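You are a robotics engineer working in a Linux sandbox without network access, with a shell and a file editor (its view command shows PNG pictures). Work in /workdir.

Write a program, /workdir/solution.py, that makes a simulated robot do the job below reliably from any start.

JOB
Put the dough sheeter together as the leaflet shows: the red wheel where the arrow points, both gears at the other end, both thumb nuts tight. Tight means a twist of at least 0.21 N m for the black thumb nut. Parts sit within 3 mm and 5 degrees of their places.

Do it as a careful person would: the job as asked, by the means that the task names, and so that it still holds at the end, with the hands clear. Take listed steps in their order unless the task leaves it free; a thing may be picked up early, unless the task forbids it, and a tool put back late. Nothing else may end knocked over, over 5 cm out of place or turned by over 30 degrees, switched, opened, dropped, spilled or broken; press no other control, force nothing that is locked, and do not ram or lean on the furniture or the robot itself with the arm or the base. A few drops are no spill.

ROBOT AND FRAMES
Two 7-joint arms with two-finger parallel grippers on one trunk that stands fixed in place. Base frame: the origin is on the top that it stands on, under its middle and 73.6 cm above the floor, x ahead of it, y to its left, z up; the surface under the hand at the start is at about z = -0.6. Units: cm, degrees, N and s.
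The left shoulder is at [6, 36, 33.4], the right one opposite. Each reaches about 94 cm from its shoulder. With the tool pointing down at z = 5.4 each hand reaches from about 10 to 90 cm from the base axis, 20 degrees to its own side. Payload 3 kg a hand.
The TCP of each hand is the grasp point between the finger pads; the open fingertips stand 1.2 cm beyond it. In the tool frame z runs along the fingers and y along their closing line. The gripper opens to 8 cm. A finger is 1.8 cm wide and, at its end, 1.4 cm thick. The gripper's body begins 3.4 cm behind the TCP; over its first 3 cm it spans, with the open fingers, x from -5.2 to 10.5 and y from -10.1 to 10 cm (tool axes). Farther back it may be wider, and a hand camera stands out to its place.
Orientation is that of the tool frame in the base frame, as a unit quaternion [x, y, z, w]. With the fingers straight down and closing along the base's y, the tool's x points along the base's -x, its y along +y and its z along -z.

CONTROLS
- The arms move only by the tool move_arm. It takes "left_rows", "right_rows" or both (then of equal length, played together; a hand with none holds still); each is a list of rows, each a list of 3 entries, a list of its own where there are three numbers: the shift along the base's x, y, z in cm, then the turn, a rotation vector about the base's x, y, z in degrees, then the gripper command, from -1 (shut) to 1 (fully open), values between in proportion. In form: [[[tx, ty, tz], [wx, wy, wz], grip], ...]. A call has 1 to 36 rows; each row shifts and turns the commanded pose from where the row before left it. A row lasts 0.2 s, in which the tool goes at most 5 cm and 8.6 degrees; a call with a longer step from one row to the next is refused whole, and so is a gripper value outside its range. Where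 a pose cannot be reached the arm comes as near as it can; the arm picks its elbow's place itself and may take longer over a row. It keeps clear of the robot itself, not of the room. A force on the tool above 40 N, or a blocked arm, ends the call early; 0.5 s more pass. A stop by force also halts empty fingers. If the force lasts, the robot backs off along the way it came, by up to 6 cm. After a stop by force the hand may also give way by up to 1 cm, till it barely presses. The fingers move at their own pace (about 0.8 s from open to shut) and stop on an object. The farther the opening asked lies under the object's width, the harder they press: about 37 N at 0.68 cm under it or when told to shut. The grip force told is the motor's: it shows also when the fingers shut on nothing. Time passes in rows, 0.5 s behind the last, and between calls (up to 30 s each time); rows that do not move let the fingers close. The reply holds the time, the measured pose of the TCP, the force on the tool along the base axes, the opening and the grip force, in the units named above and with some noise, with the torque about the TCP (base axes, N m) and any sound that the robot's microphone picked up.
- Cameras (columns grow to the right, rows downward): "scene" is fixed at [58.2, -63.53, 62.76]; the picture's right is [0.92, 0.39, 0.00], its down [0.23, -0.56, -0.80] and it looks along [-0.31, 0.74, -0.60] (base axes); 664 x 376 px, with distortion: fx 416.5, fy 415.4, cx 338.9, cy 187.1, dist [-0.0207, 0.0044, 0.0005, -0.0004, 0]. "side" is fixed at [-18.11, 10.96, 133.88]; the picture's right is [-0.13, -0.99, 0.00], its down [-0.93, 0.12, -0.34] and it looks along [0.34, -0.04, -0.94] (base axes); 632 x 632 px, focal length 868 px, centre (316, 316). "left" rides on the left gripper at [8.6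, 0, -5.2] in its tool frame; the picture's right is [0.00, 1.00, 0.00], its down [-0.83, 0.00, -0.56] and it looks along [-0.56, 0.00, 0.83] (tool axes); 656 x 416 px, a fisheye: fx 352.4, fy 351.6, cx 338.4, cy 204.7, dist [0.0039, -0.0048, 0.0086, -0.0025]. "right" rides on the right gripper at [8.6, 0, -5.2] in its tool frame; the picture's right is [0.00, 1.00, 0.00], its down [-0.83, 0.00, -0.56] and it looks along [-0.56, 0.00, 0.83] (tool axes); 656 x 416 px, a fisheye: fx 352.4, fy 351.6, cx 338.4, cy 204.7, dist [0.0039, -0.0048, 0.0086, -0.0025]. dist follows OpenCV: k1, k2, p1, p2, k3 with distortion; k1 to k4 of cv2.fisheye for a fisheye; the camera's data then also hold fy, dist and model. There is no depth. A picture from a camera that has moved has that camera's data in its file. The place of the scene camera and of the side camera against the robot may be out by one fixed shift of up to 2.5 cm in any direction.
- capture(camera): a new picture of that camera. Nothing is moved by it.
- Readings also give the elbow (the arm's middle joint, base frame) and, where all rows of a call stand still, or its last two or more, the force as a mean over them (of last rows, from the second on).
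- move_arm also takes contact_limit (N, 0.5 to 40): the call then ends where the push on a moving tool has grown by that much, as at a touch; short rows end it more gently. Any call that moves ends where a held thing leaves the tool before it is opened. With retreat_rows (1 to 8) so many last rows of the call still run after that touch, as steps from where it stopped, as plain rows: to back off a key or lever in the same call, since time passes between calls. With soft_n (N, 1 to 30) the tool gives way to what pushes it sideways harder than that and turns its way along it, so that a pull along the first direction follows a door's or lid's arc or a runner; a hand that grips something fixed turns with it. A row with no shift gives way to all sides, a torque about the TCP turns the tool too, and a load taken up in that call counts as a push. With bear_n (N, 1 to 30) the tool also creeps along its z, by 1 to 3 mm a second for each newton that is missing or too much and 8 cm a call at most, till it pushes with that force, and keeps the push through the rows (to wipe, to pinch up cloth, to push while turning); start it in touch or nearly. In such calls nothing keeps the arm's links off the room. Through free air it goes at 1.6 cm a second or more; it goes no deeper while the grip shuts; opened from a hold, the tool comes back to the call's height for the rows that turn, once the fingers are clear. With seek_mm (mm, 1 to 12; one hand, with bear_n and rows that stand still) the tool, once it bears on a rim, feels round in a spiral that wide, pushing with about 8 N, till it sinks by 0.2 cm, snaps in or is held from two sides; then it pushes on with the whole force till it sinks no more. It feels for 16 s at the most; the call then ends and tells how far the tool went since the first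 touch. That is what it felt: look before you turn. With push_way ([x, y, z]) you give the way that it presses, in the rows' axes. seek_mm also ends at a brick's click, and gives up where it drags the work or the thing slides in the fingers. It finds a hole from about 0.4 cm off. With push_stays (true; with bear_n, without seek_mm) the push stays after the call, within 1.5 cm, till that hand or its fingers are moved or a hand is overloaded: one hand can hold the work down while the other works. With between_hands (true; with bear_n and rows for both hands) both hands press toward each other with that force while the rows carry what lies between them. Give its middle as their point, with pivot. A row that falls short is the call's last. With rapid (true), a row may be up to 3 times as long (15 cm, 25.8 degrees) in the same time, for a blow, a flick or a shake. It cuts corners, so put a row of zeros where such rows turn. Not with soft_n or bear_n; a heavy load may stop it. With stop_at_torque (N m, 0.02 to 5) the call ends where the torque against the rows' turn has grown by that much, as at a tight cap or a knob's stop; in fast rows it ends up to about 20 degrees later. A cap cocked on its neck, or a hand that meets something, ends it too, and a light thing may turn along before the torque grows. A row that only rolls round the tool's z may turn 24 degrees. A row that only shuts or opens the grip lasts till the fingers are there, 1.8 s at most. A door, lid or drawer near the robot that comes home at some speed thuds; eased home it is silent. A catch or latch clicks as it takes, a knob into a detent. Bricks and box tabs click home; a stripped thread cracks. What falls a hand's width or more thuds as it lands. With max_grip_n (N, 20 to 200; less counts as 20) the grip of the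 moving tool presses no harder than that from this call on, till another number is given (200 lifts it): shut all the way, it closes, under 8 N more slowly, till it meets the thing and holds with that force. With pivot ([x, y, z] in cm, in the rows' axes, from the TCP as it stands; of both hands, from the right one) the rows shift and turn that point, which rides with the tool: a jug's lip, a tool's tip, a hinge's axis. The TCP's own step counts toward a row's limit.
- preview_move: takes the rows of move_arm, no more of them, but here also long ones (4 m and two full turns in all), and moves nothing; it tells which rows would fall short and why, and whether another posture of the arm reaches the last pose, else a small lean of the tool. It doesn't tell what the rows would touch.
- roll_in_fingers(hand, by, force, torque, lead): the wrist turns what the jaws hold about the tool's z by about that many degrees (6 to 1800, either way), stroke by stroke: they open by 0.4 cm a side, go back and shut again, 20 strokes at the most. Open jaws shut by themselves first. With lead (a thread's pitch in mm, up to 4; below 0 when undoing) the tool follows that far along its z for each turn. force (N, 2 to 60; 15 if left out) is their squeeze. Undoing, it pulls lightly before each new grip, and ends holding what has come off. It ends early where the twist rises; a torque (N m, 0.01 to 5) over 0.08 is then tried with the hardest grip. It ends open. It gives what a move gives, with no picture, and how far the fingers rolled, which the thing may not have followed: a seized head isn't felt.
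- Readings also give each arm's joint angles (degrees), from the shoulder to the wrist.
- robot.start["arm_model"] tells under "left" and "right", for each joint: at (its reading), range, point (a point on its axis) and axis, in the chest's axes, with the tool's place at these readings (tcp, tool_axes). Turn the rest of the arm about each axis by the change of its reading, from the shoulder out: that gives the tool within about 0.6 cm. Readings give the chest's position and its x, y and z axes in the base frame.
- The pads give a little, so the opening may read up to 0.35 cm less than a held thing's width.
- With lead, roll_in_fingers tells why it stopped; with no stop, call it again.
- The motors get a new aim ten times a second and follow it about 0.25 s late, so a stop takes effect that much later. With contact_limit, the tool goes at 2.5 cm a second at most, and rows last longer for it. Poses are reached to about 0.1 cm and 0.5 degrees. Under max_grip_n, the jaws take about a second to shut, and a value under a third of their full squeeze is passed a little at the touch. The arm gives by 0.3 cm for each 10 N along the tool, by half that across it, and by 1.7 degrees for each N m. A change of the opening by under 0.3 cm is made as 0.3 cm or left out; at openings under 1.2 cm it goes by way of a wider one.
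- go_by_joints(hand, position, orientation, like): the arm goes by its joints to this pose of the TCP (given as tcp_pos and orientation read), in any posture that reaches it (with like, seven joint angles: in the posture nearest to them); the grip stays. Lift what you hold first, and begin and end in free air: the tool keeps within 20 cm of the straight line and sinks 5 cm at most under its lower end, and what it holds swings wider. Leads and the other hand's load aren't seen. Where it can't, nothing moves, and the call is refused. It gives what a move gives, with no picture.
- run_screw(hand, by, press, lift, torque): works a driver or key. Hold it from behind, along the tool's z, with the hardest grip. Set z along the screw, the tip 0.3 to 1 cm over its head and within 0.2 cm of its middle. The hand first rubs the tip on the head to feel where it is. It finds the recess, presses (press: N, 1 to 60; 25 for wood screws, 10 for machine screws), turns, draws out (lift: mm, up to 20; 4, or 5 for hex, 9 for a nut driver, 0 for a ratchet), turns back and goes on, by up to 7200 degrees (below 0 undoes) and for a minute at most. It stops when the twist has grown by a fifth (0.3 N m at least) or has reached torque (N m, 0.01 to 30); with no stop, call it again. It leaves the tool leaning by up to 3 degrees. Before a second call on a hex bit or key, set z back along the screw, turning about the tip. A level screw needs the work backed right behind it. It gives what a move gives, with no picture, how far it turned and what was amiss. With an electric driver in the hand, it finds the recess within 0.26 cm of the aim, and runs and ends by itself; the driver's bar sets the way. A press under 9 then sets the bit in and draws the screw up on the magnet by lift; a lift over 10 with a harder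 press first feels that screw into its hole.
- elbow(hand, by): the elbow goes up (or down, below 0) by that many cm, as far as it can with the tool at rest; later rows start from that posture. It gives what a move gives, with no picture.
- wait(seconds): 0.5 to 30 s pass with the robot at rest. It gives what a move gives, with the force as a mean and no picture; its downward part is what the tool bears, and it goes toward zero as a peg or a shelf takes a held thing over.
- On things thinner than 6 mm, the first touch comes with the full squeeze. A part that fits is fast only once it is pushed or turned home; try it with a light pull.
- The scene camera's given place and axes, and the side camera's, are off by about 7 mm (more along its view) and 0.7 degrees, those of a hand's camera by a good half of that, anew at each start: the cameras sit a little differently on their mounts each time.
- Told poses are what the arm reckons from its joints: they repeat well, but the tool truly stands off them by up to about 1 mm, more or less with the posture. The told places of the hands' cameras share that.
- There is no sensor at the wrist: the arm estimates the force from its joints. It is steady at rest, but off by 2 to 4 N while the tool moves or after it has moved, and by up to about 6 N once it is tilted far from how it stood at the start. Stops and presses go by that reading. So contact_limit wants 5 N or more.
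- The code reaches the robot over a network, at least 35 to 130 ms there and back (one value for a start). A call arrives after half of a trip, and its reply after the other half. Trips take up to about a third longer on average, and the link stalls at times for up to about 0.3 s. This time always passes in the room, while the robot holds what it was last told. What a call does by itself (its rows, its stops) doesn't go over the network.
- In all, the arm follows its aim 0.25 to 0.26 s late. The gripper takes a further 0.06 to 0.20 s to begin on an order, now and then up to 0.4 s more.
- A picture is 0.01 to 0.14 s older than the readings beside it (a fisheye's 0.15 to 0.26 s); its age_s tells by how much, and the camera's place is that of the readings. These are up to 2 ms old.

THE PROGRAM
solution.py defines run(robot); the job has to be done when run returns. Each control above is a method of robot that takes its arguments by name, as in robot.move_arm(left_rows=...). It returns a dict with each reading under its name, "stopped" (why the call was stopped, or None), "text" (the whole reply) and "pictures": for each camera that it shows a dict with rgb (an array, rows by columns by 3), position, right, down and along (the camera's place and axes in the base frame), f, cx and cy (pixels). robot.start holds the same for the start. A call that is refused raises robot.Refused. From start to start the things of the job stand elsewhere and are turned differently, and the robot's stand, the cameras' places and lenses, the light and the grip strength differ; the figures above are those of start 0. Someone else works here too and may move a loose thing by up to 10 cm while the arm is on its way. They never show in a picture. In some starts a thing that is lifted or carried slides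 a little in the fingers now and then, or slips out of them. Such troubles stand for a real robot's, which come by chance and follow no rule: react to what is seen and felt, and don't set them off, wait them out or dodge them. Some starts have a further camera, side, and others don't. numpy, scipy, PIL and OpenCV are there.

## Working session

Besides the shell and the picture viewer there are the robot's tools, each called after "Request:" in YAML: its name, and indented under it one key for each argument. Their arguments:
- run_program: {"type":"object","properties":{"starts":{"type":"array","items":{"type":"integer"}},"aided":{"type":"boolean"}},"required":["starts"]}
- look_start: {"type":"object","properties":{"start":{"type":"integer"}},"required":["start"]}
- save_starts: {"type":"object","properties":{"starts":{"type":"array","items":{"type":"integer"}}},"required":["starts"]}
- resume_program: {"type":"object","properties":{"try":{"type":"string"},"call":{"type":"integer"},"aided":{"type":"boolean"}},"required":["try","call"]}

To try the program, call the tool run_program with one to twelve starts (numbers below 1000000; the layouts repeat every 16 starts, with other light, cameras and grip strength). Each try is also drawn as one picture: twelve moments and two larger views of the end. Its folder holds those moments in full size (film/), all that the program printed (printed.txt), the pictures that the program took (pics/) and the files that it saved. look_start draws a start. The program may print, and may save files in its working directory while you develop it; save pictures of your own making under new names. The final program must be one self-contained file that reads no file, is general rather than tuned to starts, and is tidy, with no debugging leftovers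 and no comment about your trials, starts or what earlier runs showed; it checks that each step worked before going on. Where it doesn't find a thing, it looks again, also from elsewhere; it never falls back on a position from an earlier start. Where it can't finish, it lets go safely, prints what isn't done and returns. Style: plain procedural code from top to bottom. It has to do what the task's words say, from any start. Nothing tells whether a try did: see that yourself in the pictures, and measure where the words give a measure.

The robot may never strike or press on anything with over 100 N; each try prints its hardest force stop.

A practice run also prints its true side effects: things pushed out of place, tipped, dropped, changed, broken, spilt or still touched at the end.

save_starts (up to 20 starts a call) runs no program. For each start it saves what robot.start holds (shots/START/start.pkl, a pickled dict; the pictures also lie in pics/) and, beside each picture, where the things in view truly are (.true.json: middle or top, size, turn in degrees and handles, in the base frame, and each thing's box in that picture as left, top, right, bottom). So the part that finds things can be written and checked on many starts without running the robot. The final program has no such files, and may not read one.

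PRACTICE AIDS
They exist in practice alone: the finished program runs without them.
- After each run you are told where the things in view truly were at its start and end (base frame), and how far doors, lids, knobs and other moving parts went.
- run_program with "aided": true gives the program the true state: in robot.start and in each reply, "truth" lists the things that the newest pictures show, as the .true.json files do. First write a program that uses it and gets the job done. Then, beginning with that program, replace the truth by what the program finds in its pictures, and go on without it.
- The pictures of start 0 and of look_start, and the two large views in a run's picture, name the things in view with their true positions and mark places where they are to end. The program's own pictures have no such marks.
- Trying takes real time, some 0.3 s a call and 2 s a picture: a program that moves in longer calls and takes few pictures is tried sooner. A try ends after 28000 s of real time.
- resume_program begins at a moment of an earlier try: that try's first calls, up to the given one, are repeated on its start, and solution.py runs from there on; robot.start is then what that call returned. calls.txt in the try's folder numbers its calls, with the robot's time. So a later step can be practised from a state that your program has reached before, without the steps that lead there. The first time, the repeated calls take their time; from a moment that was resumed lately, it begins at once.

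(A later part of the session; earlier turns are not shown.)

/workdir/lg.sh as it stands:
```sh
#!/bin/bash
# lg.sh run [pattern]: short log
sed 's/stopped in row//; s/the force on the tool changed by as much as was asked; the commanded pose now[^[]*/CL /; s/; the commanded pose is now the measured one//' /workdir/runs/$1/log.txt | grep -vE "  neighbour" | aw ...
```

```bash
cd /workdir && cat src/j_work.py
```

```text
# ---------------------------------------------------------------- taking and laying down

TOUCH = 7


def creep(job, hand, target, limit=TOUCH):
    """Goes to a pose, the last of the way slowly, and stops at a touch; tells whether it got there."""
    way = target[:3, 3] - job['aim'][hand][:3, 3]
    if np.linalg.norm(way) > 3.5 and not glide(job, hand, shifted(target, -2 * unit(way)), step=0.5, contact_limit=limit):
        return False
    return glide(job, hand, target, step=0.2, contact_limit=limit)


def rise(job, hand, height):
    return glide(job, hand, shifted(job['aim'][hand], Z * height), step=0.7)


def still_there(job, hand, thing):
    """Corrects a part's pose by a picture from where the hand is; tells whether the part shows there."""
    view = take_view(job, hand)
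    at, share = fit_thing(job, [view], thing, thing['pose'], (0.3, 0.3, 0.01, 0.1, 0.1, 2), (9, 6, 4, 2))
    match = colour_match(job, [view], thing, at)
    debug('still there', view['name'], round(share, 2), match and round(match, 2), at[:3, 3] - thing['pose'][:3, 3], round(angle_between(at, thing['pose']), 1))
    if match is None:
        return True
    if share + 0.1 * match < max(0.3, 0.47 - 0.03 * thing['tries']) or distance(at, thing['pose']) > 0.7:
        return False
    thing['pose'] = at
    return True


def find_seat(job, view, spread):
    """Corrects how the held part sits in the hand, and searches wider if it has slid."""
    held = job['held']
    thing, pads = held['thing'], view['tool'] @ pose((0, 0, 0.4))
    start = view['tool'] @ held['seat']
    at, share = fit_thing(job, [view], thing, start, spread, (10, 6, 4, 3, 2), pads)
    if 0 < share < 0.8 * held['share']:
        debug('seat doubtful', round(share, 2))
        for pitch in (0, -4, 4, -9, 9, -16, 16, -25, 25):
            for slide in ((0, 0), (0, 0.4), (0.4, 0), (-0.4, 0), (0, 0.9), (0, -0.4), (0, -0.9)):
                guess = pads @ nudge(np.array([slide[0], 0, slide[1], 0, pitch, 0.0])) @ inverse(pads) @ start
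                trial = fit_thing(job, [view], thing, guess, (0.3, 0.1, 0.3, 1, 5, 1), (16, 10, 6, 4, 3, 2), pads)
                at, share = max((at, share), (trial[0], trial[1] - 0.04), key=lambda fit: fit[1])
            if share > 0.85 * held['share']:
                break
    debug('seat', view['name'], round(share, 2), (inverse(pads) @ at @ inverse(start) @ pads)[:3, 3], rotation_vector((inverse(pads) @ at @ inverse(start) @ pads)[:3, :3]))
    if share > 0.25:
        held['seat'], held['share'], thing['pose'] = inverse(view['tool']) @ at, share, at


def take(job, thing, plan):
    """Picks a part up; tells whether the hand now holds it in free air."""
    hand, grip = plan['hand'], inverse(thing['pose']) @ plan['tool']
    take_turn(job, hand)
    job['busy'], back = hand, pose((0, 0, -plan['back']))
    job['tried'].append((plan['tool'], 4))
    if not travel(job, hand, plan['joints'], surroundings(job, hand)):
        job['tried'].append((plan['tool'], 16))
        return False
    set_opening(job, hand, plan['opening'])
    if not still_there(job, hand, thing):
        return False
    there = creep(job, hand, shifted(thing['pose'] @ grip @ back, 3 * Z)) and still_there(job, hand, thing)
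    lying = thing['pose']
    for station in [shifted(lying @ grip @ back, 3 * Z), lying @ grip @ back] + [lying @ grip] * (plan['back'] > 0):
        there = there and creep(job, hand, station)
    off = inverse(tool_now(job, hand)) @ lying @ grip
    debug('take', hand, there, off[:3, 3])
    if there:
        set_opening(job, hand, 0)
        debug('closed', opening_now(job, hand), round(plan['grip']['width'], 2), job['reply'][hand + '_wrist_force'], job['reply'][hand + '_grasp_force'])
        if abs(opening_now(job, hand) - plan['grip']['width']) < (0.3 if plan['grip']['exact'] else 0.9):
            seat = nudge(np.r_[off[:3, 3] * (1, 0, 1) - Y * plan.get('aside', 0), rotation_vector(off[:3, :3]) * Y]) @ inverse(grip)
            job['held'] = {'hand': hand, 'thing': thing, 'seat': seat, 'opening': opening_now(job, hand), 'share': 0.45,
                           'origin': {**plan, 'at': lying, 'tool': lying @ grip}}
            if creep(job, hand, shifted(job['aim'][hand], Z), 30) and rise(job, hand, plan['height'] - 1):
                debug('lifted', opening_now(job, hand), job['reply'][hand + '_wrist_force'], job['reply'][hand + '_moment'])
                find_seat(job, take_view(job, hand), (0.05, 0.1, 0.05, 0.5, 1, 0.5) if plan['grip']['exact'] else (0.3, 0.3, 0.3, 8, 8, 8))
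                return True
            creep(job, hand, lying @ grip, 15)
            job['held'], thing['pose'] = None, lying
        set_opening(job, hand, plan['opening'])
    job['tried'].append((plan['tool'], 16))
    out = job['aim'][hand] @ back
    glide(job, hand, out, shifted(out, Z * max(1, plan['tool'][2, 3] + plan['height'] - out[2, 3])), step=0.5, contact_limit=25)
    return False


def drag(job, thing, plan):
    """Reaches in over a part, presses a fingertip lightly on it and draws it back the same way."""
    hand, grip = plan['hand'], inverse(thing['pose']) @ plan['tool']
    take_turn(job, hand)
    job['tried'].append((plan['tool'], 6))
    if not travel(job, hand, plan['joints'], surroundings(job, hand)):
        return
    set_opening(job, hand, 8)
    end = shifted(plan['tool'], plan['pull'] + HOVER * Z)
    if creep(job, hand, shifted(end, 2 * Z)) and still_there(job, hand, thing) and creep(job, hand, end):
        tool = thing['pose'] @ grip
        if creep(job, hand, shifted(tool, HOVER * Z)):
            creep(job, hand, shifted(tool, -0.5 * Z))
            debug('drag touch', tool_now(job, hand)[:3, 3] - tool[:3, 3], job['reply'][hand + '_wrist_force'], take_view(job, hand)['name'])
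        if distance(job['aim'][hand], tool) < 0.55:
            glide(job, hand, shifted(job['aim'][hand], -0.2 * Z), step=0.1)
            debug('drag pressed', tool_now(job, hand)[:3, 3] - tool[:3, 3], job['reply'][hand + '_wrist_force'])
            glide(job, hand, shifted(job['aim'][hand], plan['pull']), step=0.2, contact_limit=14)
            debug('dragged', tool_now(job, hand)[:3, 3] - tool[:3, 3], job['reply'][hand + '_wrist_force'], take_view(job, hand)['name'])
            thing['pose'] = shifted(thing['pose'], (tool_now(job, hand)[:3, 3] - tool[:3, 3]) * (1, 1, 0))
        glide(job, hand, shifted(job['aim'][hand], Z * (end[2, 3] - job['aim'][hand][2, 3])), end, step=0.3)
    rise(job, hand, plan['tool'][2, 3] + plan['height'] - job['aim'][hand][2, 3])


def let_go(job, height):
    held, job['held'] = job['held'], None
    set_opening(job, held['hand'], loosened(held['opening']))
    rise(job, held['hand'], height)


def lay_down(job):
    """Lays the held part on a free spot of the table, or else back where it was."""
    held = job['held']
    hand, thing = held['hand'], held['thing']
    scene = surroundings(job, hand)
    for plan in (plan_laying_down(job, hand, scene, thing, held['seat'], held['opening']), held['origin']):
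        if plan and travel(job, hand, plan['joints'], scene):
            for limit in (8, 12):
                if job['aim'][hand][2, 3] > plan['tool'][2, 3] + 0.25:
                    creep(job, hand, shifted(plan['tool'], -0.3 * Z), limit)
            debug('laid', plan['at'][:3, 3], tool_now(job, hand)[:3, 3] - plan['tool'][:3, 3])
            let_go(job, plan['height'])
            thing['pose'] = plan['at']
            return
    raise RuntimeError('there is no place to lay the ' + thing['kind'] + ' down')


# ---------------------------------------------------------------- fitting

# How far over its place a part first meets the frame; rollers and blocks meet the top of the slots.
ENTRIES = {'bridge': STUD_TOP - UPRIGHT_TOP, 'nut': STUD_TOP - UPRIGHT_TOP - BRIDGE_THICKNESS, 'plate': PIN_TOP - PIN_POST_TOP}


def sight_in(job, local):
    """From a picture of the held part over the frame, the tool's pose that puts the part at a pose in the frame."""
    held, frame = job['held'], job['frame']
    view = take_view(job, held['hand'])
    find_seat(job, view, (0.03, 0.05, 0.03, 0.3, 0.5, 0.3))
    about = frame['pose'] @ pose(local[:3, 3])
    at, share = fit_thing(job, [view], frame, frame['pose'], (0.2, 0.2, 0.03, 0.05, 0.05, 0.5), (6, 4, 3, 2), about)
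    debug('frame', view['name'], round(share, 2), (inverse(about) @ at @ pose(local[:3, 3]))[:3, 3], rotation_vector((inverse(about) @ at)[:3, :3]))
    if share > 0.25:
        held['frame'] = at
    return held.get('frame', frame['pose']) @ local @ inverse(held['seat'])


def steady(job, hand, target):
    """Brings the tool to a pose, making up for the sag of the arm and the stick of its joints."""
    creep(job, hand, target, 10)
    for _ in range(3):
        now = tool_now(job, hand)
        off = np.r_[target[:3, 3] - now[:3, 3], rotation_vector(target[:3, :3] @ now[:3, :3].T)]
        if job['reply']['stopped'] or np.linalg.norm(off * (1, 1, 0.3, 0.05, 0.05, 0.15)) < 0.045:
            break
        aim = job['aim'][hand]
        glide(job, hand, pose(aim[:3, 3] + 0.6 * off[:3], nudge(0.6 * off)[:3, :3] @ aim[:3, :3]))


def push_home(job, tool, short, entry):
    """Lowers the held part till the tool is nearly at a pose, a little aside if it catches; tells whether it went in."""
    hand = job['held']['hand']
    start = job['aim'][hand]
    depth = tool_now(job, hand)[2, 3] - tool[2, 3] - (short or -0.2)
    for aside in [(0, 0), (0, 0.12), (0, -0.12), (0.12, 0), (-0.12, 0)]:
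        over = shifted(start, job['frame']['pose'][:3, :2] @ aside)
        glide(job, hand, over, step=0.5)
        glide(job, hand, shifted(over, -Z * depth), step=0.2, contact_limit=12)
        debug('push', aside, tool_now(job, hand)[:3, 3] - tool[:3, 3], job['reply'][hand + '_wrist_force'], job['reply'][hand + '_moment'], take_view(job, hand)['name'])
        if tool_now(job, hand)[2, 3] - tool[2, 3] < short + min(0.5, 0.5 * entry):
            return True
        glide(job, hand, over, step=0.5)
    return False


def put_in(job, goal):
    """Takes the held part to its place and lets it go there; tells whether it went in."""
    held = job['held']
    hand, thing = held['hand'], held['thing']
    scene = surroundings(job, hand)
    for _, tool, short in ways_in(job, scene, thing, goal, [held['seat']], held['opening'])[0][:6]:
        height = free_height(scene, tool, scene['cover'], 3)
        joints = posture_over(job, hand, scene, tool, height)
        if joints is not None and travel(job, hand, joints, scene):
            break
    else:
        return False
    local = inverse(job['frame']['pose']) @ tool @ held['seat']
    entry = ENTRIES.get(thing['kind'], UPRIGHT_TOP + 1.1 - local[2, 3] / thing['scale']) * thing['scale']
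    debug('put in', thing['kind'], 'height', height, 'entry', round(entry, 2), 'short', short, 'tilt', round(slant(-tool[:3, 2])), joints)
    for _ in range(2):
        creep(job, hand, shifted(sight_in(job, local), Z * (entry + 0.5)), 10)
        tool = sight_in(job, local)
        steady(job, hand, shifted(tool, Z * (entry + 0.5)))
        if start_thread(job, goal, entry) if thing['kind'] == 'nut' else push_home(job, tool, short, entry):
            break
        rise(job, hand, tool[2, 3] + height - job['aim'][hand][2, 3])
    else:
        return False
    if thing['kind'] == 'nut':
        run_down(job, goal)
        rise(job, hand, height + 2)
    else:
        let_go(job, height - short)
    thing['pose'] = job['frame']['pose'] @ local
    return True


# ---------------------------------------------------------------- the thumb nuts

PITCH_MM = 1.25
# Twists in N m: the one asked for, and with margins for the arm's estimate, where rolling and where tightening ends.
TIGHT, FIRM, SNUG = 0.21, 0.27, 0.36


def wrist_roll(job, hand):
    """How far the wrist is turned clockwise from the middle of its range."""
    arm = job['arms'][hand]
    return (joints_now(job, hand)[6] - arm['range'][6].mean()) * np.sign(arm['axis'][6] @ arm['tool'][:3, 2])


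def bear_down(job, degrees, **options):
    """Pushes the held nut down lightly while turning it clockwise about its own axis."""
    held = job['held']
    hand, count = held['hand'], max(2, int(np.ceil(abs(degrees) / 8)))
    rows = [[[0, 0, 0], [0, 0, -degrees / count], -1]] * count
    if degrees:
        options['pivot'] = (held['thing']['pose'][:3, 3] - tool_now(job, hand)[:3, 3]).tolist()
    take_reply(job, hand, job['robot'].move_arm(**{hand + '_rows': rows}, bear_n=6, **options))
    debug('bear', round(degrees), held['thing']['pose'][:3, 3], job['reply'][hand + '_wrist_force'], job['reply'][hand + '_moment'], job['reply']['stopped'])


def start_thread(job, goal, entry):
    """Sets the held nut on its stud and gives it a first turn; tells whether it has sunk on to the thread."""
    hand, thing = job['held']['hand'], job['held']['thing']
    glide(job, hand, shifted(job['aim'][hand], -1.2 * Z), step=0.1, contact_limit=6)
    debug('touch', thing['pose'][:3, 3] - goal[:3, 3])
    for seeking in (False, True):
        if seeking:
            bear_down(job, 0, seek_mm=3)
        if wrist_roll(job, hand) > -80:
            bear_down(job, -95 - wrist_roll(job, hand))
        bear_down(job, 200)
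        find_seat(job, take_view(job, hand), (0.1, 0.1, 0.4, 1, 1, 1))
        if thing['pose'][2, 3] < goal[2, 3] + entry - 0.3:
            return True
    return False


def tighten(job, hand):
    """Twists the nut between the fingers a little at a time; gives the twist that it bore, or None if it is gone."""
    opening, roll, twists = opening_now(job, hand), wrist_roll(job, hand), []
    glide(job, hand, job['aim'][hand] @ pose(axes=turn(Z, np.clip(roll, -120, 20) - roll - 4)))
    glide(job, hand, job['aim'][hand] @ pose(axes=turn(Z, 4)), job['aim'][hand] @ pose(axes=turn(Z, 6)))
    idle = job['reply'][hand + '_moment'][2]
    set_opening(job, hand, 0)
    while opening_now(job, hand) > opening / 2 and len(twists) < 24 and sum(twist > SNUG for twist in twists) < 3:
        glide(job, hand, job['aim'][hand] @ pose(axes=turn(Z, 2)))
        twists.append(job['reply'][hand + '_moment'][2] - idle)
    debug('twists', idle, np.array(twists))
    borne = sorted(twists)[-3] if len(twists) >= 3 else None
    if borne is not None and TIGHT < borne <= SNUG:
        # The pads slip round the nut; they bite harder in a brisk turn.
        take_reply(job, hand, job['robot'].move_arm(**{hand + '_rows': [[[0, 0, 0], [0, 0, -20], -1]] * 3}))
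        debug('brisk', job['reply'][hand + '_moment'], job['reply'][hand + '_wrist_force'])
    set_opening(job, hand, opening)
    return borne


def centre_on(job, hand, place, opening):
    """Sets the open fingers squarely round the nut.

    The hand and the elbow wander while the wrist makes its strokes; if they have gone far, the arm sets out anew.
    """
    scene, joints = surroundings(job, hand), joints_now(job, hand)
    astray = np.linalg.norm(tool_now(job, hand)[:2, 3] - place[:2]) > 0.45
    if astray or abs(joints[2]) > 45 or arm_room(job, hand, joints[None], scene, with_hand=False)[0] < 3:
        rise(job, hand, place[2] + 5 - job['aim'][hand][2, 3])
        targets = [pose(place + 5 * Z, axes) for axes in spun([DOWN], range(0, 360, 45))]
        any(travel(job, hand, joints, scene) for joints, _ in clear_postures(job, hand, targets, scene, 1.0))
    set_opening(job, hand, opening)
    steady(job, hand, pose(place, turn(Z, heading(-job['aim'][hand][:3, 0])) @ DOWN))
    return np.linalg.norm(tool_now(job, hand)[:3, 3] - place) < 0.3


def nut_height(job, hand, thing, goal, reckoned):
    """How far over its place a picture shows the nut on its stud, or else what was reckoned."""
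    view = take_view(job, hand)
    at, share = max((fit_thing(job, [view], thing, shifted(goal, Z * guess), (0.05, 0.05, 0.3, 0.3, 0.3, 0.01), (10, 7, 5, 3, 2))
                     for guess in (reckoned, 0, 0.3, 0.6)), key=lambda fit: fit[1])
    debug('nut height', view['name'], round(reckoned, 2), round(share, 2), at[:3, 3] - goal[:3, 3])
    return max(0, at[2, 3] - goal[2, 3] if share > 0.33 else reckoned)


def run_down(job, goal):
    """Screws the nut that the hand has started down on to the bridge, till two twists in a row find it tight."""
    held, job['held'] = job['held'], None
    hand, thing, opening = held['hand'], held['thing'], held['opening'] + 1
    over, proofs = max(0.6, thing['pose'][2, 3] - goal[2, 3]), 0
    set_opening(job, hand, opening)
    for _ in range(18):
        if not centre_on(job, hand, goal[:3, 3] + Z * (over + 1), opening):
            continue
        degrees = min(720, 200 + 3600 * over / PITCH_MM)
        take_reply(job, hand, job['robot'].roll_in_fingers(hand=hand, by=degrees, force=18, torque=FIRM, lead=PITCH_MM))
        job['grip'][hand] = opening_now(job, hand) / 4 - 1
        resisted = 'twist' in (job['reply']['stopped'] or '')
        debug('rolled', round(degrees), job['reply']['fingers rolled'], job['reply']['stopped'], tool_now(job, hand)[:3, 3] - goal[:3, 3], opening_now(job, hand), joints_now(job, hand))
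        over = nut_height(job, hand, thing, goal, over - job['reply']['fingers rolled'] * PITCH_MM / 3600)
        if over < (0.35 if resisted else 0.01) and centre_on(job, hand, goal[:3, 3] + Z * (over + 1), opening):
            twist = tighten(job, hand)
            proofs = proofs + 1 + resisted if twist and twist > TIGHT else 0
            if proofs >= 2 or twist is None:
                return
    rise(job, hand, 6)
    raise RuntimeError('a thumb nut does not come tight')


# ---------------------------------------------------------------- the steps

def goal_of(job, place):
    return job['frame']['pose'] @ pose(np.multiply(place, job['frame']['scale']))


def is_fitted(job, kind, place):
    return any(thing['placed'] and thing['kind'] == kind and distance(thing['pose'], goal_of(job, place)) < 1
               for thing in job['things'])


def find_dropped(job, goal):
    """After a slip: frees the hand and looks where the part has come to lie."""
    held, job['held'] = job['held'], None
    hand, thing = held['hand'], held['thing']
    print('The', thing['kind'], 'slipped out of the fingers; looking for it.')
    set_opening(job, hand, loosened(held['opening']))
    rise(job, hand, max(2, 24 + table_height(job) - job['aim'][hand][2, 3]))
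    if goal is not None and np.linalg.norm(thing['pose'][:2, 3] - goal[:2, 3]) < 1 and thing['kind'] != 'nut':
        thing['pose'] = min((goal @ pose(axes=symmetry) for symmetry in SYMMETRIES[thing['kind']]),
                            key=lambda at: angle_between(at, thing['pose']))
        if seated(job, hand, thing):
            return
    find_again(job, thing)


def handle(job, thing, goal=None):
    """One attempt to fit a part; with no goal, or no grip that serves, to lay it on a better spot."""
    thing['tries'] += 1
    if not inspect(job, thing):
        return find_again(job, thing)
    for neighbour in burdens(job, thing):
        if neighbour['tries'] <= thing['tries']:
            return handle(job, neighbour)
    plan = (goal is not None and plan_fitting(job, thing, goal)) or plan_shifting(job, thing)
    if not plan:
        for hand in hands_for(job, thing['pose'][:3, 3]) if size_of(thing) < 3 else ():
            plan = plan_dragging(job, hand, thing)
            if plan:
                return drag(job, thing, plan)
        for neighbour in blockers(job, thing):
            if neighbour['tries'] <= thing['tries']:
                return handle(job, neighbour)
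        return debug('no plan', thing['kind'])
    debug('plan', thing['kind'], plan['hand'], 'exact' if 'ways' in plan['grip'] else 'shift', round(plan['cost'], 1), 'tilt', round(slant(-plan['tool'][:3, 2])), plan['grip']['tool'][:3, 3], round(plan['opening'], 1), plan['height'], plan['back'])
    try:
        if take(job, thing, plan):
            if 'ways' in plan['grip'] and put_in(job, goal):
                seated(job, plan['hand'], thing)
            else:
                lay_down(job)
    except InterruptedError:
        find_dropped(job, goal)


def fit_part(job, kind, name, place):
    """One step of the leaflet."""
    goal = goal_of(job, place)
    for _ in range(14):
        if is_fitted(job, kind, place):
            return
        checkpoint(job)
        if not loose_parts(job, kind):
            look_for(job, kind)
        if not loose_parts(job, kind):
            raise RuntimeError('the ' + name + ' was not found')
        thing = min(loose_parts(job, kind), key=lambda part: 15 * part['tries'] + 40 * len(burdens(job, part))
                    + distance(part['pose'], goal) - 100 * (distance(part['pose'], goal) < 3))
        handle(job, thing, goal)
    if not is_fitted(job, kind, place):
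        raise RuntimeError('the ' + name + ' could not be fitted')


def clear_the_frame(job):
    """Moves the parts away that lie on the frame's base or that the rollers would lock in."""
    for _ in range(24):
        checkpoint(job)
        crowding = [thing for thing in loose_parts(job) if crowds_the_frame(job, thing) and thing['tries'] < 9]
        debug('crowding', [(thing['kind'], thing['pose'][:3, 3]) for thing in crowding])
        if not crowding:
            return
        handle(job, min(crowding, key=lambda thing: thing['tries']))
```

Request:
run_program:
  starts: [16,31,34,36,38,40,42,45,20,29]

```text
start 16: the program ran to its end; ended at 1543 s after 739 calls; force stops 0; side effects: none; picture: runs/031_start16/film.png
truly, at the start (base frame, cm): wheel roller middle [13.4, -9.2, 2.4], turned 93.0 degrees; plain roller middle [33.8, -24.1, 4.4], turned -96.0 degrees; brass block middle [41.0, 18.8, 1.6], turned 91.0 degrees; brass block middle [27.7, 6.9, 1.3], turned -144.0 degrees; brass block middle [18.6, 8.8, 0.5], turned 43.0 degrees; brass block middle [35.3, -3.7, 1.3], turned 33.0 degrees; green bridge middle [39.4, 32.2, 2.7], turned 90.0 degrees; white feed plate middle [46.4, -2.6, 0.6], turned 83.0 degrees; white feed plate middle [44.2, -19.1, 0.6], turned -78.0 degrees; black thumb nut middle [3.6, 21.1, 0.2], turned 140.0 degrees; black thumb nut middle [28.9, 19.2, 1.2], turned -11.0 degrees; leaflet middle [60.9, -2.7, 12.3], turned -91.0 degrees; sheeter parts board middle [33.7, 29.1, 0.4], turned -82.0 degrees
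truly, at the end (base frame, cm): wheel roller middle [33.1, -1.0, 5.0], turned -91.0 degrees; plain roller middle [33.1, 1.1, 9.2], turned -91.0 degrees; brass block middle [33.2, 7.7, 7.1], turned 89.0 degrees; brass block middle [33.2, 7.7, 11.3], turned -91.0 degrees; brass block middle [32.9, -6.9, 7.1], turned 89.0 degrees; brass block middle [32.9, -6.9, 11.3], turned 89.0 degrees; green bridge middle [33.1, 0.4, 13.9], turned 89.0 degrees; white feed plate middle [27.0, 0.5, 7.5], turned 89.0 degrees; white feed plate middle [39.2, 0.4, 7.5], turned 89.0 degrees; black thumb nut middle [35.0, -6.9, 14.1], turned 89.0 degrees; black thumb nut middle [31.1, 7.7, 14.1], turned -19.0 degrees
The wheel roller slipped out of the fingers; looking for it.
The dough sheeter is put together.

start 31: the program ran to its end; ended at 1391 s after 633 calls; force stops 0; side effects: none; picture: runs/031_start31/film.png
truly, at the start (base frame, cm): wheel roller middle [35.1, -28.5, 4.5], turned -65.0 degrees; plain roller middle [42.7, -22.6, 4.5], turned -65.0 degrees; brass block middle [29.6, 49.9, 0.8], turned -13.0 degrees; brass block middle [35.0, 2.1, 1.4], turned -25.0 degrees; brass block middle [19.7, 15.8, 0.6], turned -153.0 degrees; brass block middle [46.6, 5.2, 0.6], turned 75.0 degrees; green bridge middle [32.7, 27.3, 2.3], turned -107.0 degrees; white feed plate middle [52.4, 38.9, 0.7], turned 160.0 degrees; white feed plate middle [13.2, -12.3, 0.7], turned 77.0 degrees; black thumb nut middle [37.7, 43.1, 1.1], turned 52.0 degrees; black thumb nut middle [26.7, 32.5, 1.1], turned 77.0 degrees; leaflet middle [60.7, 6.6, 12.2], turned -88.0 degrees; sheeter parts board middle [29.1, 36.3, 0.3], turned -103.0 degrees
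truly, at the end (base frame, cm): wheel roller middle [32.9, 4.2, 5.1], turned -88.0 degrees; plain roller middle [32.9, 6.4, 9.5], turned -88.0 degrees; brass block middle [32.6, 13.2, 11.7], turned -88.0 degrees; brass block middle [33.1, -1.8, 11.7], turned -88.0 degrees; brass block middle [32.6, 13.2, 7.3], turned 91.0 degrees; brass block middle [33.1, -1.9, 7.3], turned 92.0 degrees; green bridge middle [32.9, 5.6, 14.4], turned 92.0 degrees; white feed plate middle [39.1, 5.9, 7.8], turned 92.0 degrees; white feed plate middle [26.7, 5.4, 7.8], turned -88.0 degrees; black thumb nut middle [35.3, -1.8, 14.6], turned -113.0 degrees; black thumb nut middle [30.5, 13.1, 14.6], turned 35.0 degrees
Not done: lower block.

start 34: the program ran to its end; ended at 1529 s after 677 calls; force stops 0; side effects: none; picture: runs/031_start34/film.png
truly, at the start (base frame, cm): wheel roller middle [22.1, -14.5, 3.0], turned -13.0 degrees; plain roller middle [30.1, -32.9, 4.5], turned -68.0 degrees; brass block middle [36.7, 6.8, 0.7], turned -147.0 degrees; brass block middle [22.5, 4.6, 0.7], turned 124.0 degrees; brass block middle [22.8, -0.2, 0.7], turned 0.0 degrees; brass block middle [37.6, -2.3, 1.5], turned -106.0 degrees; green bridge middle [15.0, 7.6, 1.0], turned 88.0 degrees; white feed plate middle [56.3, 20.8, 0.8], turned 134.0 degrees; white feed plate middle [53.9, -38.7, 0.8], turned 17.0 degrees; black thumb nut middle [46.7, 20.5, 0.4], turned 154.0 degrees; black thumb nut middle [46.8, 7.6, 0.4], turned -91.0 degrees; leaflet middle [63.1, -6.5, 13.0], turned -90.0 degrees; roller rest middle [26.1, -35.2, 2.1], turned -68.0 degrees
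truly, at the end (base frame, cm): wheel roller middle [35.2, -7.9, 5.1], turned -90.0 degrees; plain roller middle [35.3, -5.8, 9.2], turned -90.0 degrees; brass block middle [35.2, 0.7, 11.3], turned -90.0 degrees; brass block middle [35.2, 0.6, 7.2], turned -90.0 degrees; brass block middle [35.2, -13.7, 7.2], turned -90.0 degrees; brass block middle [35.2, -13.7, 11.3], turned 90.0 degrees; green bridge middle [35.2, -6.4, 13.9], turned 90.0 degrees; white feed plate middle [29.2, -6.5, 7.6], turned -90.0 degrees; white feed plate middle [41.2, -6.4, 7.6], turned 90.0 degrees; black thumb nut middle [37.3, -13.7, 14.0], turned -82.0 degrees; black thumb nut middle [33.2, 0.7, 14.0], turned -46.0 degrees
The dough sheeter is put together.

start 36: the program ran to its end; ended at 1382 s after 621 calls; force stops 0; side effects: none; picture: runs/031_start36/film.png
truly, at the start (base frame, cm): wheel roller middle [32.7, -41.1, 2.2], turned 149.0 degrees; plain roller middle [36.7, -24.9, 4.2], turned -58.0 degrees; brass block middle [29.1, 6.5, 1.2], turned 15.0 degrees; brass block middle [15.1, 3.0, 0.4], turned 5.0 degrees; brass block middle [45.8, 12.1, 0.4], turned -26.0 degrees; brass block middle [35.6, -0.7, 1.2], turned 168.0 degrees; green bridge middle [37.6, 25.2, 2.4], turned -85.0 degrees; white feed plate middle [47.6, 27.6, 0.5], turned 98.0 degrees; white feed plate middle [59.4, -29.9, 0.5], turned -42.0 degrees; black thumb nut middle [12.3, 24.7, 0.1], turned 15.0 degrees; black thumb nut middle [19.2, -8.8, 0.1], turned -115.0 degrees; leaflet middle [63.0, 0.7, 12.2], turned -84.0 degrees; roller rest middle [33.2, -27.9, 1.8], turned -58.0 degrees
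truly, at the end (base frame, cm): wheel roller middle [36.2, -2.9, 4.7], turned -85.0 degrees; plain roller middle [36.0, -0.9, 8.9], turned -85.0 degrees; brass block middle [35.4, 5.6, 10.9], turned 96.0 degrees; brass block middle [36.6, -8.7, 6.8], turned 95.0 degrees; brass block middle [35.4, 5.6, 6.8], turned 95.0 degrees; brass block middle [36.6, -8.7, 10.9], turned -85.0 degrees; green bridge middle [35.9, -1.6, 13.5], turned -85.0 degrees; white feed plate middle [30.1, -2.1, 7.2], turned 95.0 degrees; white feed plate middle [41.9, -1.0, 7.2], turned 95.0 degrees; black thumb nut middle [38.6, -8.5, 13.7], turned -170.0 degrees; black thumb nut middle [33.4, 5.4, 13.7], turned -42.0 degrees
The dough sheeter is put together.

start 38: the program ran to its end; ended at 1851 s after 898 calls; force stops 1, the hardest at 40 N; side effects: none; picture: runs/031_start38/film.png
truly, at the start (base frame, cm): wheel roller middle [11.9, -12.0, 2.3], turned 85.0 degrees; plain roller middle [34.5, -17.2, 4.3], turned -96.0 degrees; brass block middle [17.3, 9.5, 0.3], turned 107.0 degrees; brass block middle [26.1, 50.3, 0.3], turned 43.0 degrees; brass block middle [33.6, 50.5, 0.3], turned 88.0 degrees; brass block middle [23.5, 38.8, 0.3], turned -156.0 degrees; green bridge middle [46.4, 24.4, 2.1], turned 65.0 degrees; white feed plate middle [67.1, 35.2, 0.4], turned 77.0 degrees; white feed plate middle [44.5, -5.7, 0.4], turned 33.0 degrees; black thumb nut middle [36.4, 43.3, 0.9], turned -114.0 degrees; black thumb nut middle [33.9, 31.9, 0.9], turned -179.0 degrees; leaflet middle [64.0, 6.3, 11.7], turned -96.0 degrees; sheeter parts board middle [37.5, 32.8, 0.0], turned -92.0 degrees; roller rest middle [29.6, -17.4, 1.8], turned -96.0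 degrees
truly, at the end (base frame, cm): wheel roller middle [36.1, 7.6, 4.9], turned -96.0 degrees; plain roller middle [36.4, 9.8, 9.3], turned -96.0 degrees; brass block middle [37.1, 16.6, 7.1], turned 84.0 degrees; brass block middle [37.0, 16.6, 11.5], turned 84.0 degrees; brass block middle [35.5, 1.5, 7.1], turned 84.0 degrees; brass block middle [35.5, 1.5, 11.5], turned -96.0 degrees; green bridge middle [36.3, 9.0, 14.3], turned 84.0 degrees; white feed plate middle [67.1, 35.2, 0.4], turned 77.0 degrees; white feed plate middle [44.5, -5.7, 0.4], turned 33.0 degrees; black thumb nut middle [48.1, -23.1, 0.7], turned -150.0 degrees; black thumb nut middle [34.9, 16.8, 14.4], turned -9.0 degrees
The block slipped out of the fingers; looking for it.
The nut slipped out of the fingers; looking for it.
The nut slipped out of the fingers; looking for it.
Stopped: the thumb nut could not be fitted.
Not done: thumb nut, feed plate, feed plate.

start 40: the program ran to its end; ended at 1515 s after 684 calls; force stops 0; side effects: none; picture: runs/031_start40/film.png
truly, at the start (base frame, cm): wheel roller middle [10.2, -12.3, 2.3], turned 77.0 degrees; plain roller middle [31.2, -25.8, 4.3], turned -101.0 degrees; brass block middle [47.1, 40.8, 0.7], turned 73.0 degrees; brass block middle [20.6, -1.0, 0.4], turned 62.0 degrees; brass block middle [11.6, 19.2, 0.4], turned 72.0 degrees; brass block middle [26.3, -10.5, 0.4], turned 74.0 degrees; green bridge middle [39.0, 26.6, 2.4], turned 79.0 degrees; white feed plate middle [54.7, 30.6, 0.5], turned -156.0 degrees; white feed plate middle [43.2, -14.3, 0.5], turned 94.0 degrees; black thumb nut middle [17.2, 29.9, 0.0], turned -146.0 degrees; black thumb nut middle [31.5, 21.5, 0.6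], turned 79.0 degrees; leaflet middle [60.1, 1.2, 11.8], turned -96.0 degrees; sheeter parts board middle [34.2, 34.2, 0.2], turned -95.0 degrees
truly, at the end (base frame, cm): wheel roller middle [32.2, 2.5, 4.9], turned -96.0 degrees; plain roller middle [32.4, 4.7, 9.2], turned -96.0 degrees; brass block middle [31.6, -3.4, 11.3], turned -95.0 degrees; brass block middle [33.1, 11.3, 7.0], turned -96.0 degrees; brass block middle [31.6, -3.4, 7.0], turned 85.0 degrees; brass block middle [33.1, 11.3, 11.3], turned 84.0 degrees; green bridge middle [32.4, 4.0, 14.0], turned 84.0 degrees; white feed plate middle [38.5, 3.4, 7.5], turned 84.0 degrees; white feed plate middle [26.2, 4.5, 7.5], turned 84.0 degrees; black thumb nut middle [33.7, -3.6, 14.1], turned -14.0 degrees; black thumb nut middle [31.0, 11.5, 14.1], turned 108.0 degrees
The dough sheeter is put together.

start 42: the program ran to its end; ended at 1144 s after 600 calls; force stops 0; side effects: none; picture: runs/031_start42/film.png
truly, at the start (base frame, cm): wheel roller middle [14.2, -16.8, 2.3], turned -176.0 degrees; plain roller middle [41.1, -17.2, 4.4], turned -110.0 degrees; brass block middle [46.4, 50.7, 0.4], turned -150.0 degrees; brass block middle [15.5, 21.5, 0.3], turned 153.0 degrees; brass block middle [32.3, 60.8, 0.3], turned -3.0 degrees; brass block middle [34.4, 5.0, 1.2], turned -58.0 degrees; green bridge middle [44.5, 22.3, 1.4], turned 122.0 degrees; white feed plate middle [51.8, 42.2, 0.4], turned -95.0 degrees; white feed plate middle [14.0, 8.0, 0.4], turned 31.0 degrees; black thumb nut middle [36.2, 55.4, 0.4], turned 143.0 degrees; black thumb nut middle [36.1, 41.7, 1.0], turned -118.0 degrees; leaflet middle [61.5, 13.7, 11.9], turned -94.0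 degrees; sheeter parts board middle [33.1, 42.3, 0.1], turned -94.0 degrees; roller rest middle [36.2, -16.2, 1.9], turned -110.0 degrees
truly, at the end (base frame, cm): wheel roller middle [33.6, 14.1, 5.0], turned -94.0 degrees; plain roller middle [33.8, 16.3, 9.5], turned -94.0 degrees; brass block middle [33.2, 7.9, 11.7], turned 86.0 degrees; brass block middle [34.2, 23.4, 7.3], turned -94.0 degrees; brass block middle [34.2, 23.3, 11.7], turned 86.0 degrees; brass block middle [33.1, 7.9, 7.3], turned -94.0 degrees; green bridge middle [33.7, 15.7, 14.5], turned 86.0 degrees; white feed plate middle [51.8, 42.2, 0.4], turned -95.0 degrees; white feed plate middle [14.0, 8.0, 0.4], turned 31.0 degrees; black thumb nut middle [53.8, -21.0, 0.0], turned -92.0 degrees; black thumb nut middle [32.1, 23.5, 15.4], turned 155.0 degrees
Stopped: a thumb nut does not come tight.
Not done: thumb nut, thumb nut, feed plate, feed plate.

start 45: the program ran to its end; ended at 1281 s after 638 calls; force stops 0; side effects: none; picture: runs/031_start45/film.png
truly, at the start (base frame, cm): wheel roller middle [47.7, -8.5, 2.3], turned 86.0 degrees; plain roller middle [36.7, -25.4, 4.1], turned -103.0 degrees; brass block middle [31.0, 24.4, 1.6], turned -167.0 degrees; brass block middle [48.3, 4.8, 0.6], turned -80.0 degrees; brass block middle [19.6, 2.0, 0.6], turned 69.0 degrees; brass block middle [57.3, 29.8, 0.6], turned -121.0 degrees; green bridge middle [42.5, 24.4, 2.7], turned -75.0 degrees; white feed plate middle [17.0, 45.0, 0.7], turned -50.0 degrees; white feed plate middle [20.6, -7.1, 0.7], turned 127.0 degrees; black thumb nut middle [45.2, 42.8, 0.2], turned -151.0 degrees; black thumb nut middle [27.1, 31.3, 1.3], turned 32.0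 degrees; leaflet middle [62.5, 0.1, 13.0], turned -92.0 degrees; roller rest middle [32.5, -25.1, 1.9], turned -103.0 degrees; sheeter parts board middle [34.5, 27.1, 0.5], turned -90.0 degrees
truly, at the end (base frame, cm): wheel roller middle [34.6, -0.3, 4.7], turned -92.0 degrees; plain roller middle [34.7, 1.7, 8.5], turned -92.0 degrees; brass block middle [34.9, 7.7, 10.5], turned -92.0 degrees; brass block middle [34.9, 7.8, 6.6], turned -92.0 degrees; brass block middle [34.4, -5.7, 6.6], turned 88.0 degrees; brass block middle [34.5, -5.7, 10.5], turned -92.0 degrees; green bridge middle [34.8, 1.0, 12.9], turned -92.0 degrees; white feed plate middle [40.2, 0.8, 7.0], turned -92.0 degrees; white feed plate middle [29.0, 1.2, 7.0], turned -92.0 degrees; black thumb nut middle [36.3, -5.7, 13.0], turned 47.0 degrees; black thumb nut middle [33.0, 7.8, 13.0], turned 137.0 degrees
The dough sheeter is put together.

start 20: the program ran to its end; ended at 1975 s after 832 calls; force stops 0; side effects: none; picture: runs/031_start20/film.png
truly, at the start (base frame, cm): wheel roller middle [32.7, -41.1, 2.2], turned 149.0 degrees; plain roller middle [36.7, -24.9, 4.2], turned -58.0 degrees; brass block middle [29.1, 6.5, 1.2], turned 15.0 degrees; brass block middle [15.1, 3.0, 0.4], turned 5.0 degrees; brass block middle [45.8, 12.1, 0.4], turned -26.0 degrees; brass block middle [35.6, -0.7, 1.2], turned 168.0 degrees; green bridge middle [37.6, 25.2, 2.4], turned -85.0 degrees; white feed plate middle [47.5, 27.6, 0.5], turned 98.0 degrees; white feed plate middle [59.5, -29.9, 0.5], turned -42.0 degrees; black thumb nut middle [12.3, 24.7, 0.1], turned 15.0 degrees; black thumb nut middle [19.2, -8.7, 0.1], turned -115.0 degrees; leaflet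 middle [63.0, 0.7, 12.2], turned -84.0 degrees; roller rest middle [33.2, -27.8, 1.8], turned -58.0 degrees
truly, at the end (base frame, cm): wheel roller middle [36.2, -2.9, 4.8], turned -85.0 degrees; plain roller middle [36.0, -0.8, 8.9], turned -85.0 degrees; brass block middle [35.4, 5.6, 11.0], turned -85.0 degrees; brass block middle [36.6, -8.7, 6.8], turned 95.0 degrees; brass block middle [35.4, 5.6, 6.8], turned 95.0 degrees; brass block middle [36.6, -8.6, 11.0], turned -85.0 degrees; green bridge middle [36.0, -1.5, 13.5], turned -85.0 degrees; white feed plate middle [47.5, 27.6, 0.5], turned 98.0 degrees; white feed plate middle [59.5, -29.9, 0.5], turned -42.0 degrees; black thumb nut middle [15.9, 5.1, 0.1], turned -159.0 degrees; black thumb nut middle [33.4, 5.4, 13.7], turned 122.0 degrees
The nut slipped out of the fingers; looking for it.
Stopped: the thumb nut could not be fitted.
Not done: thumb nut, feed plate, feed plate.

start 29: the program ran to its end; ended at 1369 s after 616 calls; force stops 0; side effects: none; picture: runs/031_start29/film.png
truly, at the start (base frame, cm): wheel roller middle [47.7, -8.5, 2.3], turned 86.0 degrees; plain roller middle [36.7, -25.4, 4.1], turned -103.0 degrees; brass block middle [31.0, 24.4, 1.6], turned -167.0 degrees; brass block middle [48.3, 4.8, 0.6], turned -80.0 degrees; brass block middle [19.6, 2.0, 0.6], turned 69.0 degrees; brass block middle [57.3, 29.8, 0.6], turned -121.0 degrees; green bridge middle [42.5, 24.4, 2.7], turned -75.0 degrees; white feed plate middle [17.0, 45.0, 0.7], turned -50.0 degrees; white feed plate middle [20.6, -7.1, 0.7], turned 127.0 degrees; black thumb nut middle [45.2, 42.8, 0.2], turned -151.0 degrees; black thumb nut middle [27.1, 31.3, 1.3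], turned 32.0 degrees; leaflet middle [62.5, 0.1, 13.0], turned -92.0 degrees; sheeter parts board middle [34.5, 27.1, 0.5], turned -90.0 degrees
truly, at the end (base frame, cm): wheel roller middle [34.7, -0.3, 4.6], turned -92.0 degrees; plain roller middle [34.7, 1.7, 8.5], turned -92.0 degrees; brass block middle [34.9, 7.7, 10.5], turned 88.0 degrees; brass block middle [34.9, 7.8, 6.6], turned -92.0 degrees; brass block middle [34.4, -5.7, 6.6], turned 88.0 degrees; brass block middle [34.4, -5.7, 10.5], turned 88.0 degrees; green bridge middle [34.8, 1.1, 12.9], turned -92.0 degrees; white feed plate middle [40.3, 0.8, 7.0], turned -92.0 degrees; white feed plate middle [29.0, 1.2, 7.0], turned -92.0 degrees; black thumb nut middle [36.3, -5.7, 13.0], turned -43.0 degrees; black thumb nut middle [33.0, 7.8, 13.0], turned -136.0 degrees
The dough sheeter is put together.
```

```bash
cd /workdir && ./lg.sh 031_start42 . 230 | awk '/plan nut/{f=1} f' | head -120
```

```text
[ 899   85] plan nut left shift 3.5 tilt 0 [0.   0.   0.86] 5.0 7.5 0
[ 908   86] still there v114 0.5 0.98 [-0.02 -0.01  0.  ] 0.0
[ 911   86] still there v115 0.5 0.98 [ 0.02  0.02 -0.  ] 0.1
[ 914   86] take left True [ 0.03  0.01 -0.03]
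[ 916   86] closed 3.09 3.03 [-0.2, 1.9, 0.3] 36.2
[ 922   86] lifted 3.09 [-0.6, 2.0, -1.5] [-0.28, 0.15, -0.31]
[ 923   86] seat v116 0.65 [-0.01  0.05  0.02] [-0.04  0.6   0.  ]
[ 935   92] refused left [ 111.9   10.  -111.9  170.7   36.5   15.9   19.7] [108.07   2.21 -77.6  141.72  16.21  43.72 -80.36] it found no way there; nothing moved
[ 953   92] laid [22.   -9.    0.01] [ 0.01 -0.08 -0.03]
[ 957   92] == checkpoint 14 step 7 clock 879.1 MB 310
[ 968   93] inspect nut ['v117', 'v118'] 0.54 [36.18 55.41  0.4 ] [ 0.04  0.16 -0.21] [-0.06 -0.6   0.8 ]
[ 969   94] plan nut left shift 8.0 tilt 17 [-0.34  0.    1.05] 5.0 7.5 0
[ 973   94] still there v119 0.6 0.96 [-0.04  0.01  0.  ] 0.0
[ 976   94] still there v120 0.53 0.74 [0.01 0.02 0.  ] 0.0
[ 979   94] take left True [ 0.01  0.06 -0.02]
[ 980   94] closed 3.07 3.03 [-1.6, 0.4, 0.5] 36.5
[ 985   94] lifted 3.07 [1.6, 1.4, -0.1] [-0.11, 0.36, -0.29]
[ 986   94] seat v121 0.6 [ 0.11  0.06 -0.07] [-0.03 -0.03  0.29]
[1009   95]   ! creep glide left  10 (left hand): CL [ 54.19 -20.88   1.03] off [ 0.02 -0.    0.32] 0.3 F [0.4, 1.1, 1.1] w 3.07
[1009   95] laid [ 54.   -21.     0.01] [ 0.02 -0.    0.02]
[1013   95] == checkpoint 15 step 7 clock 937.5 MB 310
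[1020   96] inspect nut ['v122', 'v123'] 0.56 [22.04 -9.06  0.06] [ 0.04 -0.06  0.05] [-0.  0.  1.]
[1020   96] plan nut left exact 5.0 tilt 0 [0.   0.   0.86] 5.0 7.5 0
[1025   97] still there v124 0.55 1.0 [ 0.04 -0.05 -0.  ] 0.0
[1028   97] still there v125 0.55 0.94 [ 0.   -0.02 -0.  ] 0.1
[1031   97] take left True [ 0.08  0.01 -0.04]
[1032   97] closed 3.12 3.03 [-0.5, 0.6, 1.0] 35.7
[1037   97] lifted 3.12 [-0.4, -0.3, -1.5] [0.11, -0.01, -0.29]
[1038   97] seat v126 0.65 [-0.03  0.06  0.06] [-0.04  0.29  0.  ]
[1045   97] put in nut height 4.5 entry 1.38 short 0 tilt 0 [-23.3  -56.79  60.   169.35  54.29  62.33  53.28]
[1046   97] seat v127 0.62 [-0.02 -0.    0.02] [0.02 0.36 0.  ]
[1047   97] frame v127 0.5 [ 0.01 -0.03  0.01] [ 0.  -0.  -0.3]
[1051   97] seat v128 0.61 [-0.01 -0.01  0.01] [-0.01  0.05  0.  ]
[1051   97] frame v128 0.51 [ 0.   -0.07  0.02] [-0.03  0.01 -0.34]
[1057   97]   ! start_thread glide left  11 (left hand): CL [32.07 23.52 16.52] off [0.08 0.06 0.25] 0.3 F [-0.3, 1.0, 0.3] w 3.09
[1057   97] touch [-0.03  0.03  0.96]
[1064   97] bear 200 [32.07 23.42 15.54] [-0.4, 2.7, 6.8] [-0.03, 0.05, -0.09] None
[1065   97] seat v129 0.63 [-0.02 -0.    0.02] [ 0.25  0.45 -0.  ]
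[1114   97] rolled 720 226.0 None [ 0.08 -0.11  1.92] 4.86 [   4.5  -29.4   28.4  173.7   23.1   36.  -208.4]
[1116   97] nut height v130 0.8 0.47 [-0.03 -0.02  0.81]
[1119   97]   ! steady glide left short [32.33 23.3  16.55] off [ 0.6  -0.38  0.27] 1.9 F [-2.2, 0.5, -1.0] w 4.16
[1121   97]   ! steady glide left short [32.33 23.31 16.55] off [ 0.62 -0.41  0.21] 1.3 F [-2.2, 0.5, -1.1] w 4.16
[1123   97]   ! steady glide left short [32.34 23.32 16.52] off [ 0.64 -0.4   0.11] 1.3 F [-2.5, -0.3, -0.7] w 4.16
[1126   97]   ! steady glide left short [32.34 23.32 16.53] off [ 0.64 -0.39  0.16] 1.3 F [-2.4, -0.3, -0.8] w 4.16
[1129   97]   ! steady glide left short [32.37 23.28 16.52] off [ 0.71 -0.48  0.14] 1.1 F [-1.8, -0.2, -0.5] w 4.16
[1131   97]   ! steady glide left short [32.37 23.29 16.51] off [ 0.68 -0.42  0.13] 1.1 F [-1.5, 0.2, -0.8] w 4.16
[1134   97]   ! steady glide left short [32.31 23.35 16.5 ] off [ 0.61 -0.35  0.11] 0.9 F [-1.2, 0.4, -0.8] w 4.16
[1137   97]   ! steady glide left short [32.32 23.36 16.5 ] off [ 0.74 -0.39  0.12] 1.4 F [-0.8, 0.1, -0.9] w 4.16
[1139   97]   ! steady glide left short [32.31 23.28 16.5 ] off [ 0.57 -0.43  0.09] 1.5 F [-1.0, 0.3, -0.9] w 4.16
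[1142   97]   ! steady glide left short [32.34 23.32 16.54] off [ 0.62 -0.41  0.16] 1.3 F [-1.1, 0.4, -1.0] w 4.16
[1144   97]   ! steady glide left short [32.35 23.33 16.55] off [ 0.66 -0.37  0.21] 0.8 F [-1.3, 0.3, -1.1] w 4.16
[1147   97]   ! steady glide left short [32.34 23.32 16.52] off [ 0.64 -0.39  0.15] 1.3 F [-1.4, 0.8, -1.0] w 4.16
[1150   97]   ! steady glide left short [32.33 23.33 16.51] off [ 0.62 -0.38  0.13] 1.2 F [-1.0, 0.7, -1.1] w 4.16
[1153   97]   ! steady glide left short [32.3  23.26 16.52] off [ 0.57 -0.48  0.14] 1.0 F [-0.3, 1.0, -0.8] w 4.16
[1155   97]   ! steady glide left short [32.35 23.34 16.51] off [ 0.65 -0.39  0.13] 1.1 F [-0.2, 0.7, -0.7] w 4.16
[1158   97]   ! steady glide left short [32.27 23.27 16.51] off [ 0.54 -0.46  0.12] 1.0 F [-0.2, 0.9, -0.8] w 4.16
[1161   97]   ! steady glide left short [32.34 23.33 16.51] off [ 0.64 -0.37  0.12] 1.0 F [-0.4, 0.7, -0.9] w 4.16
```

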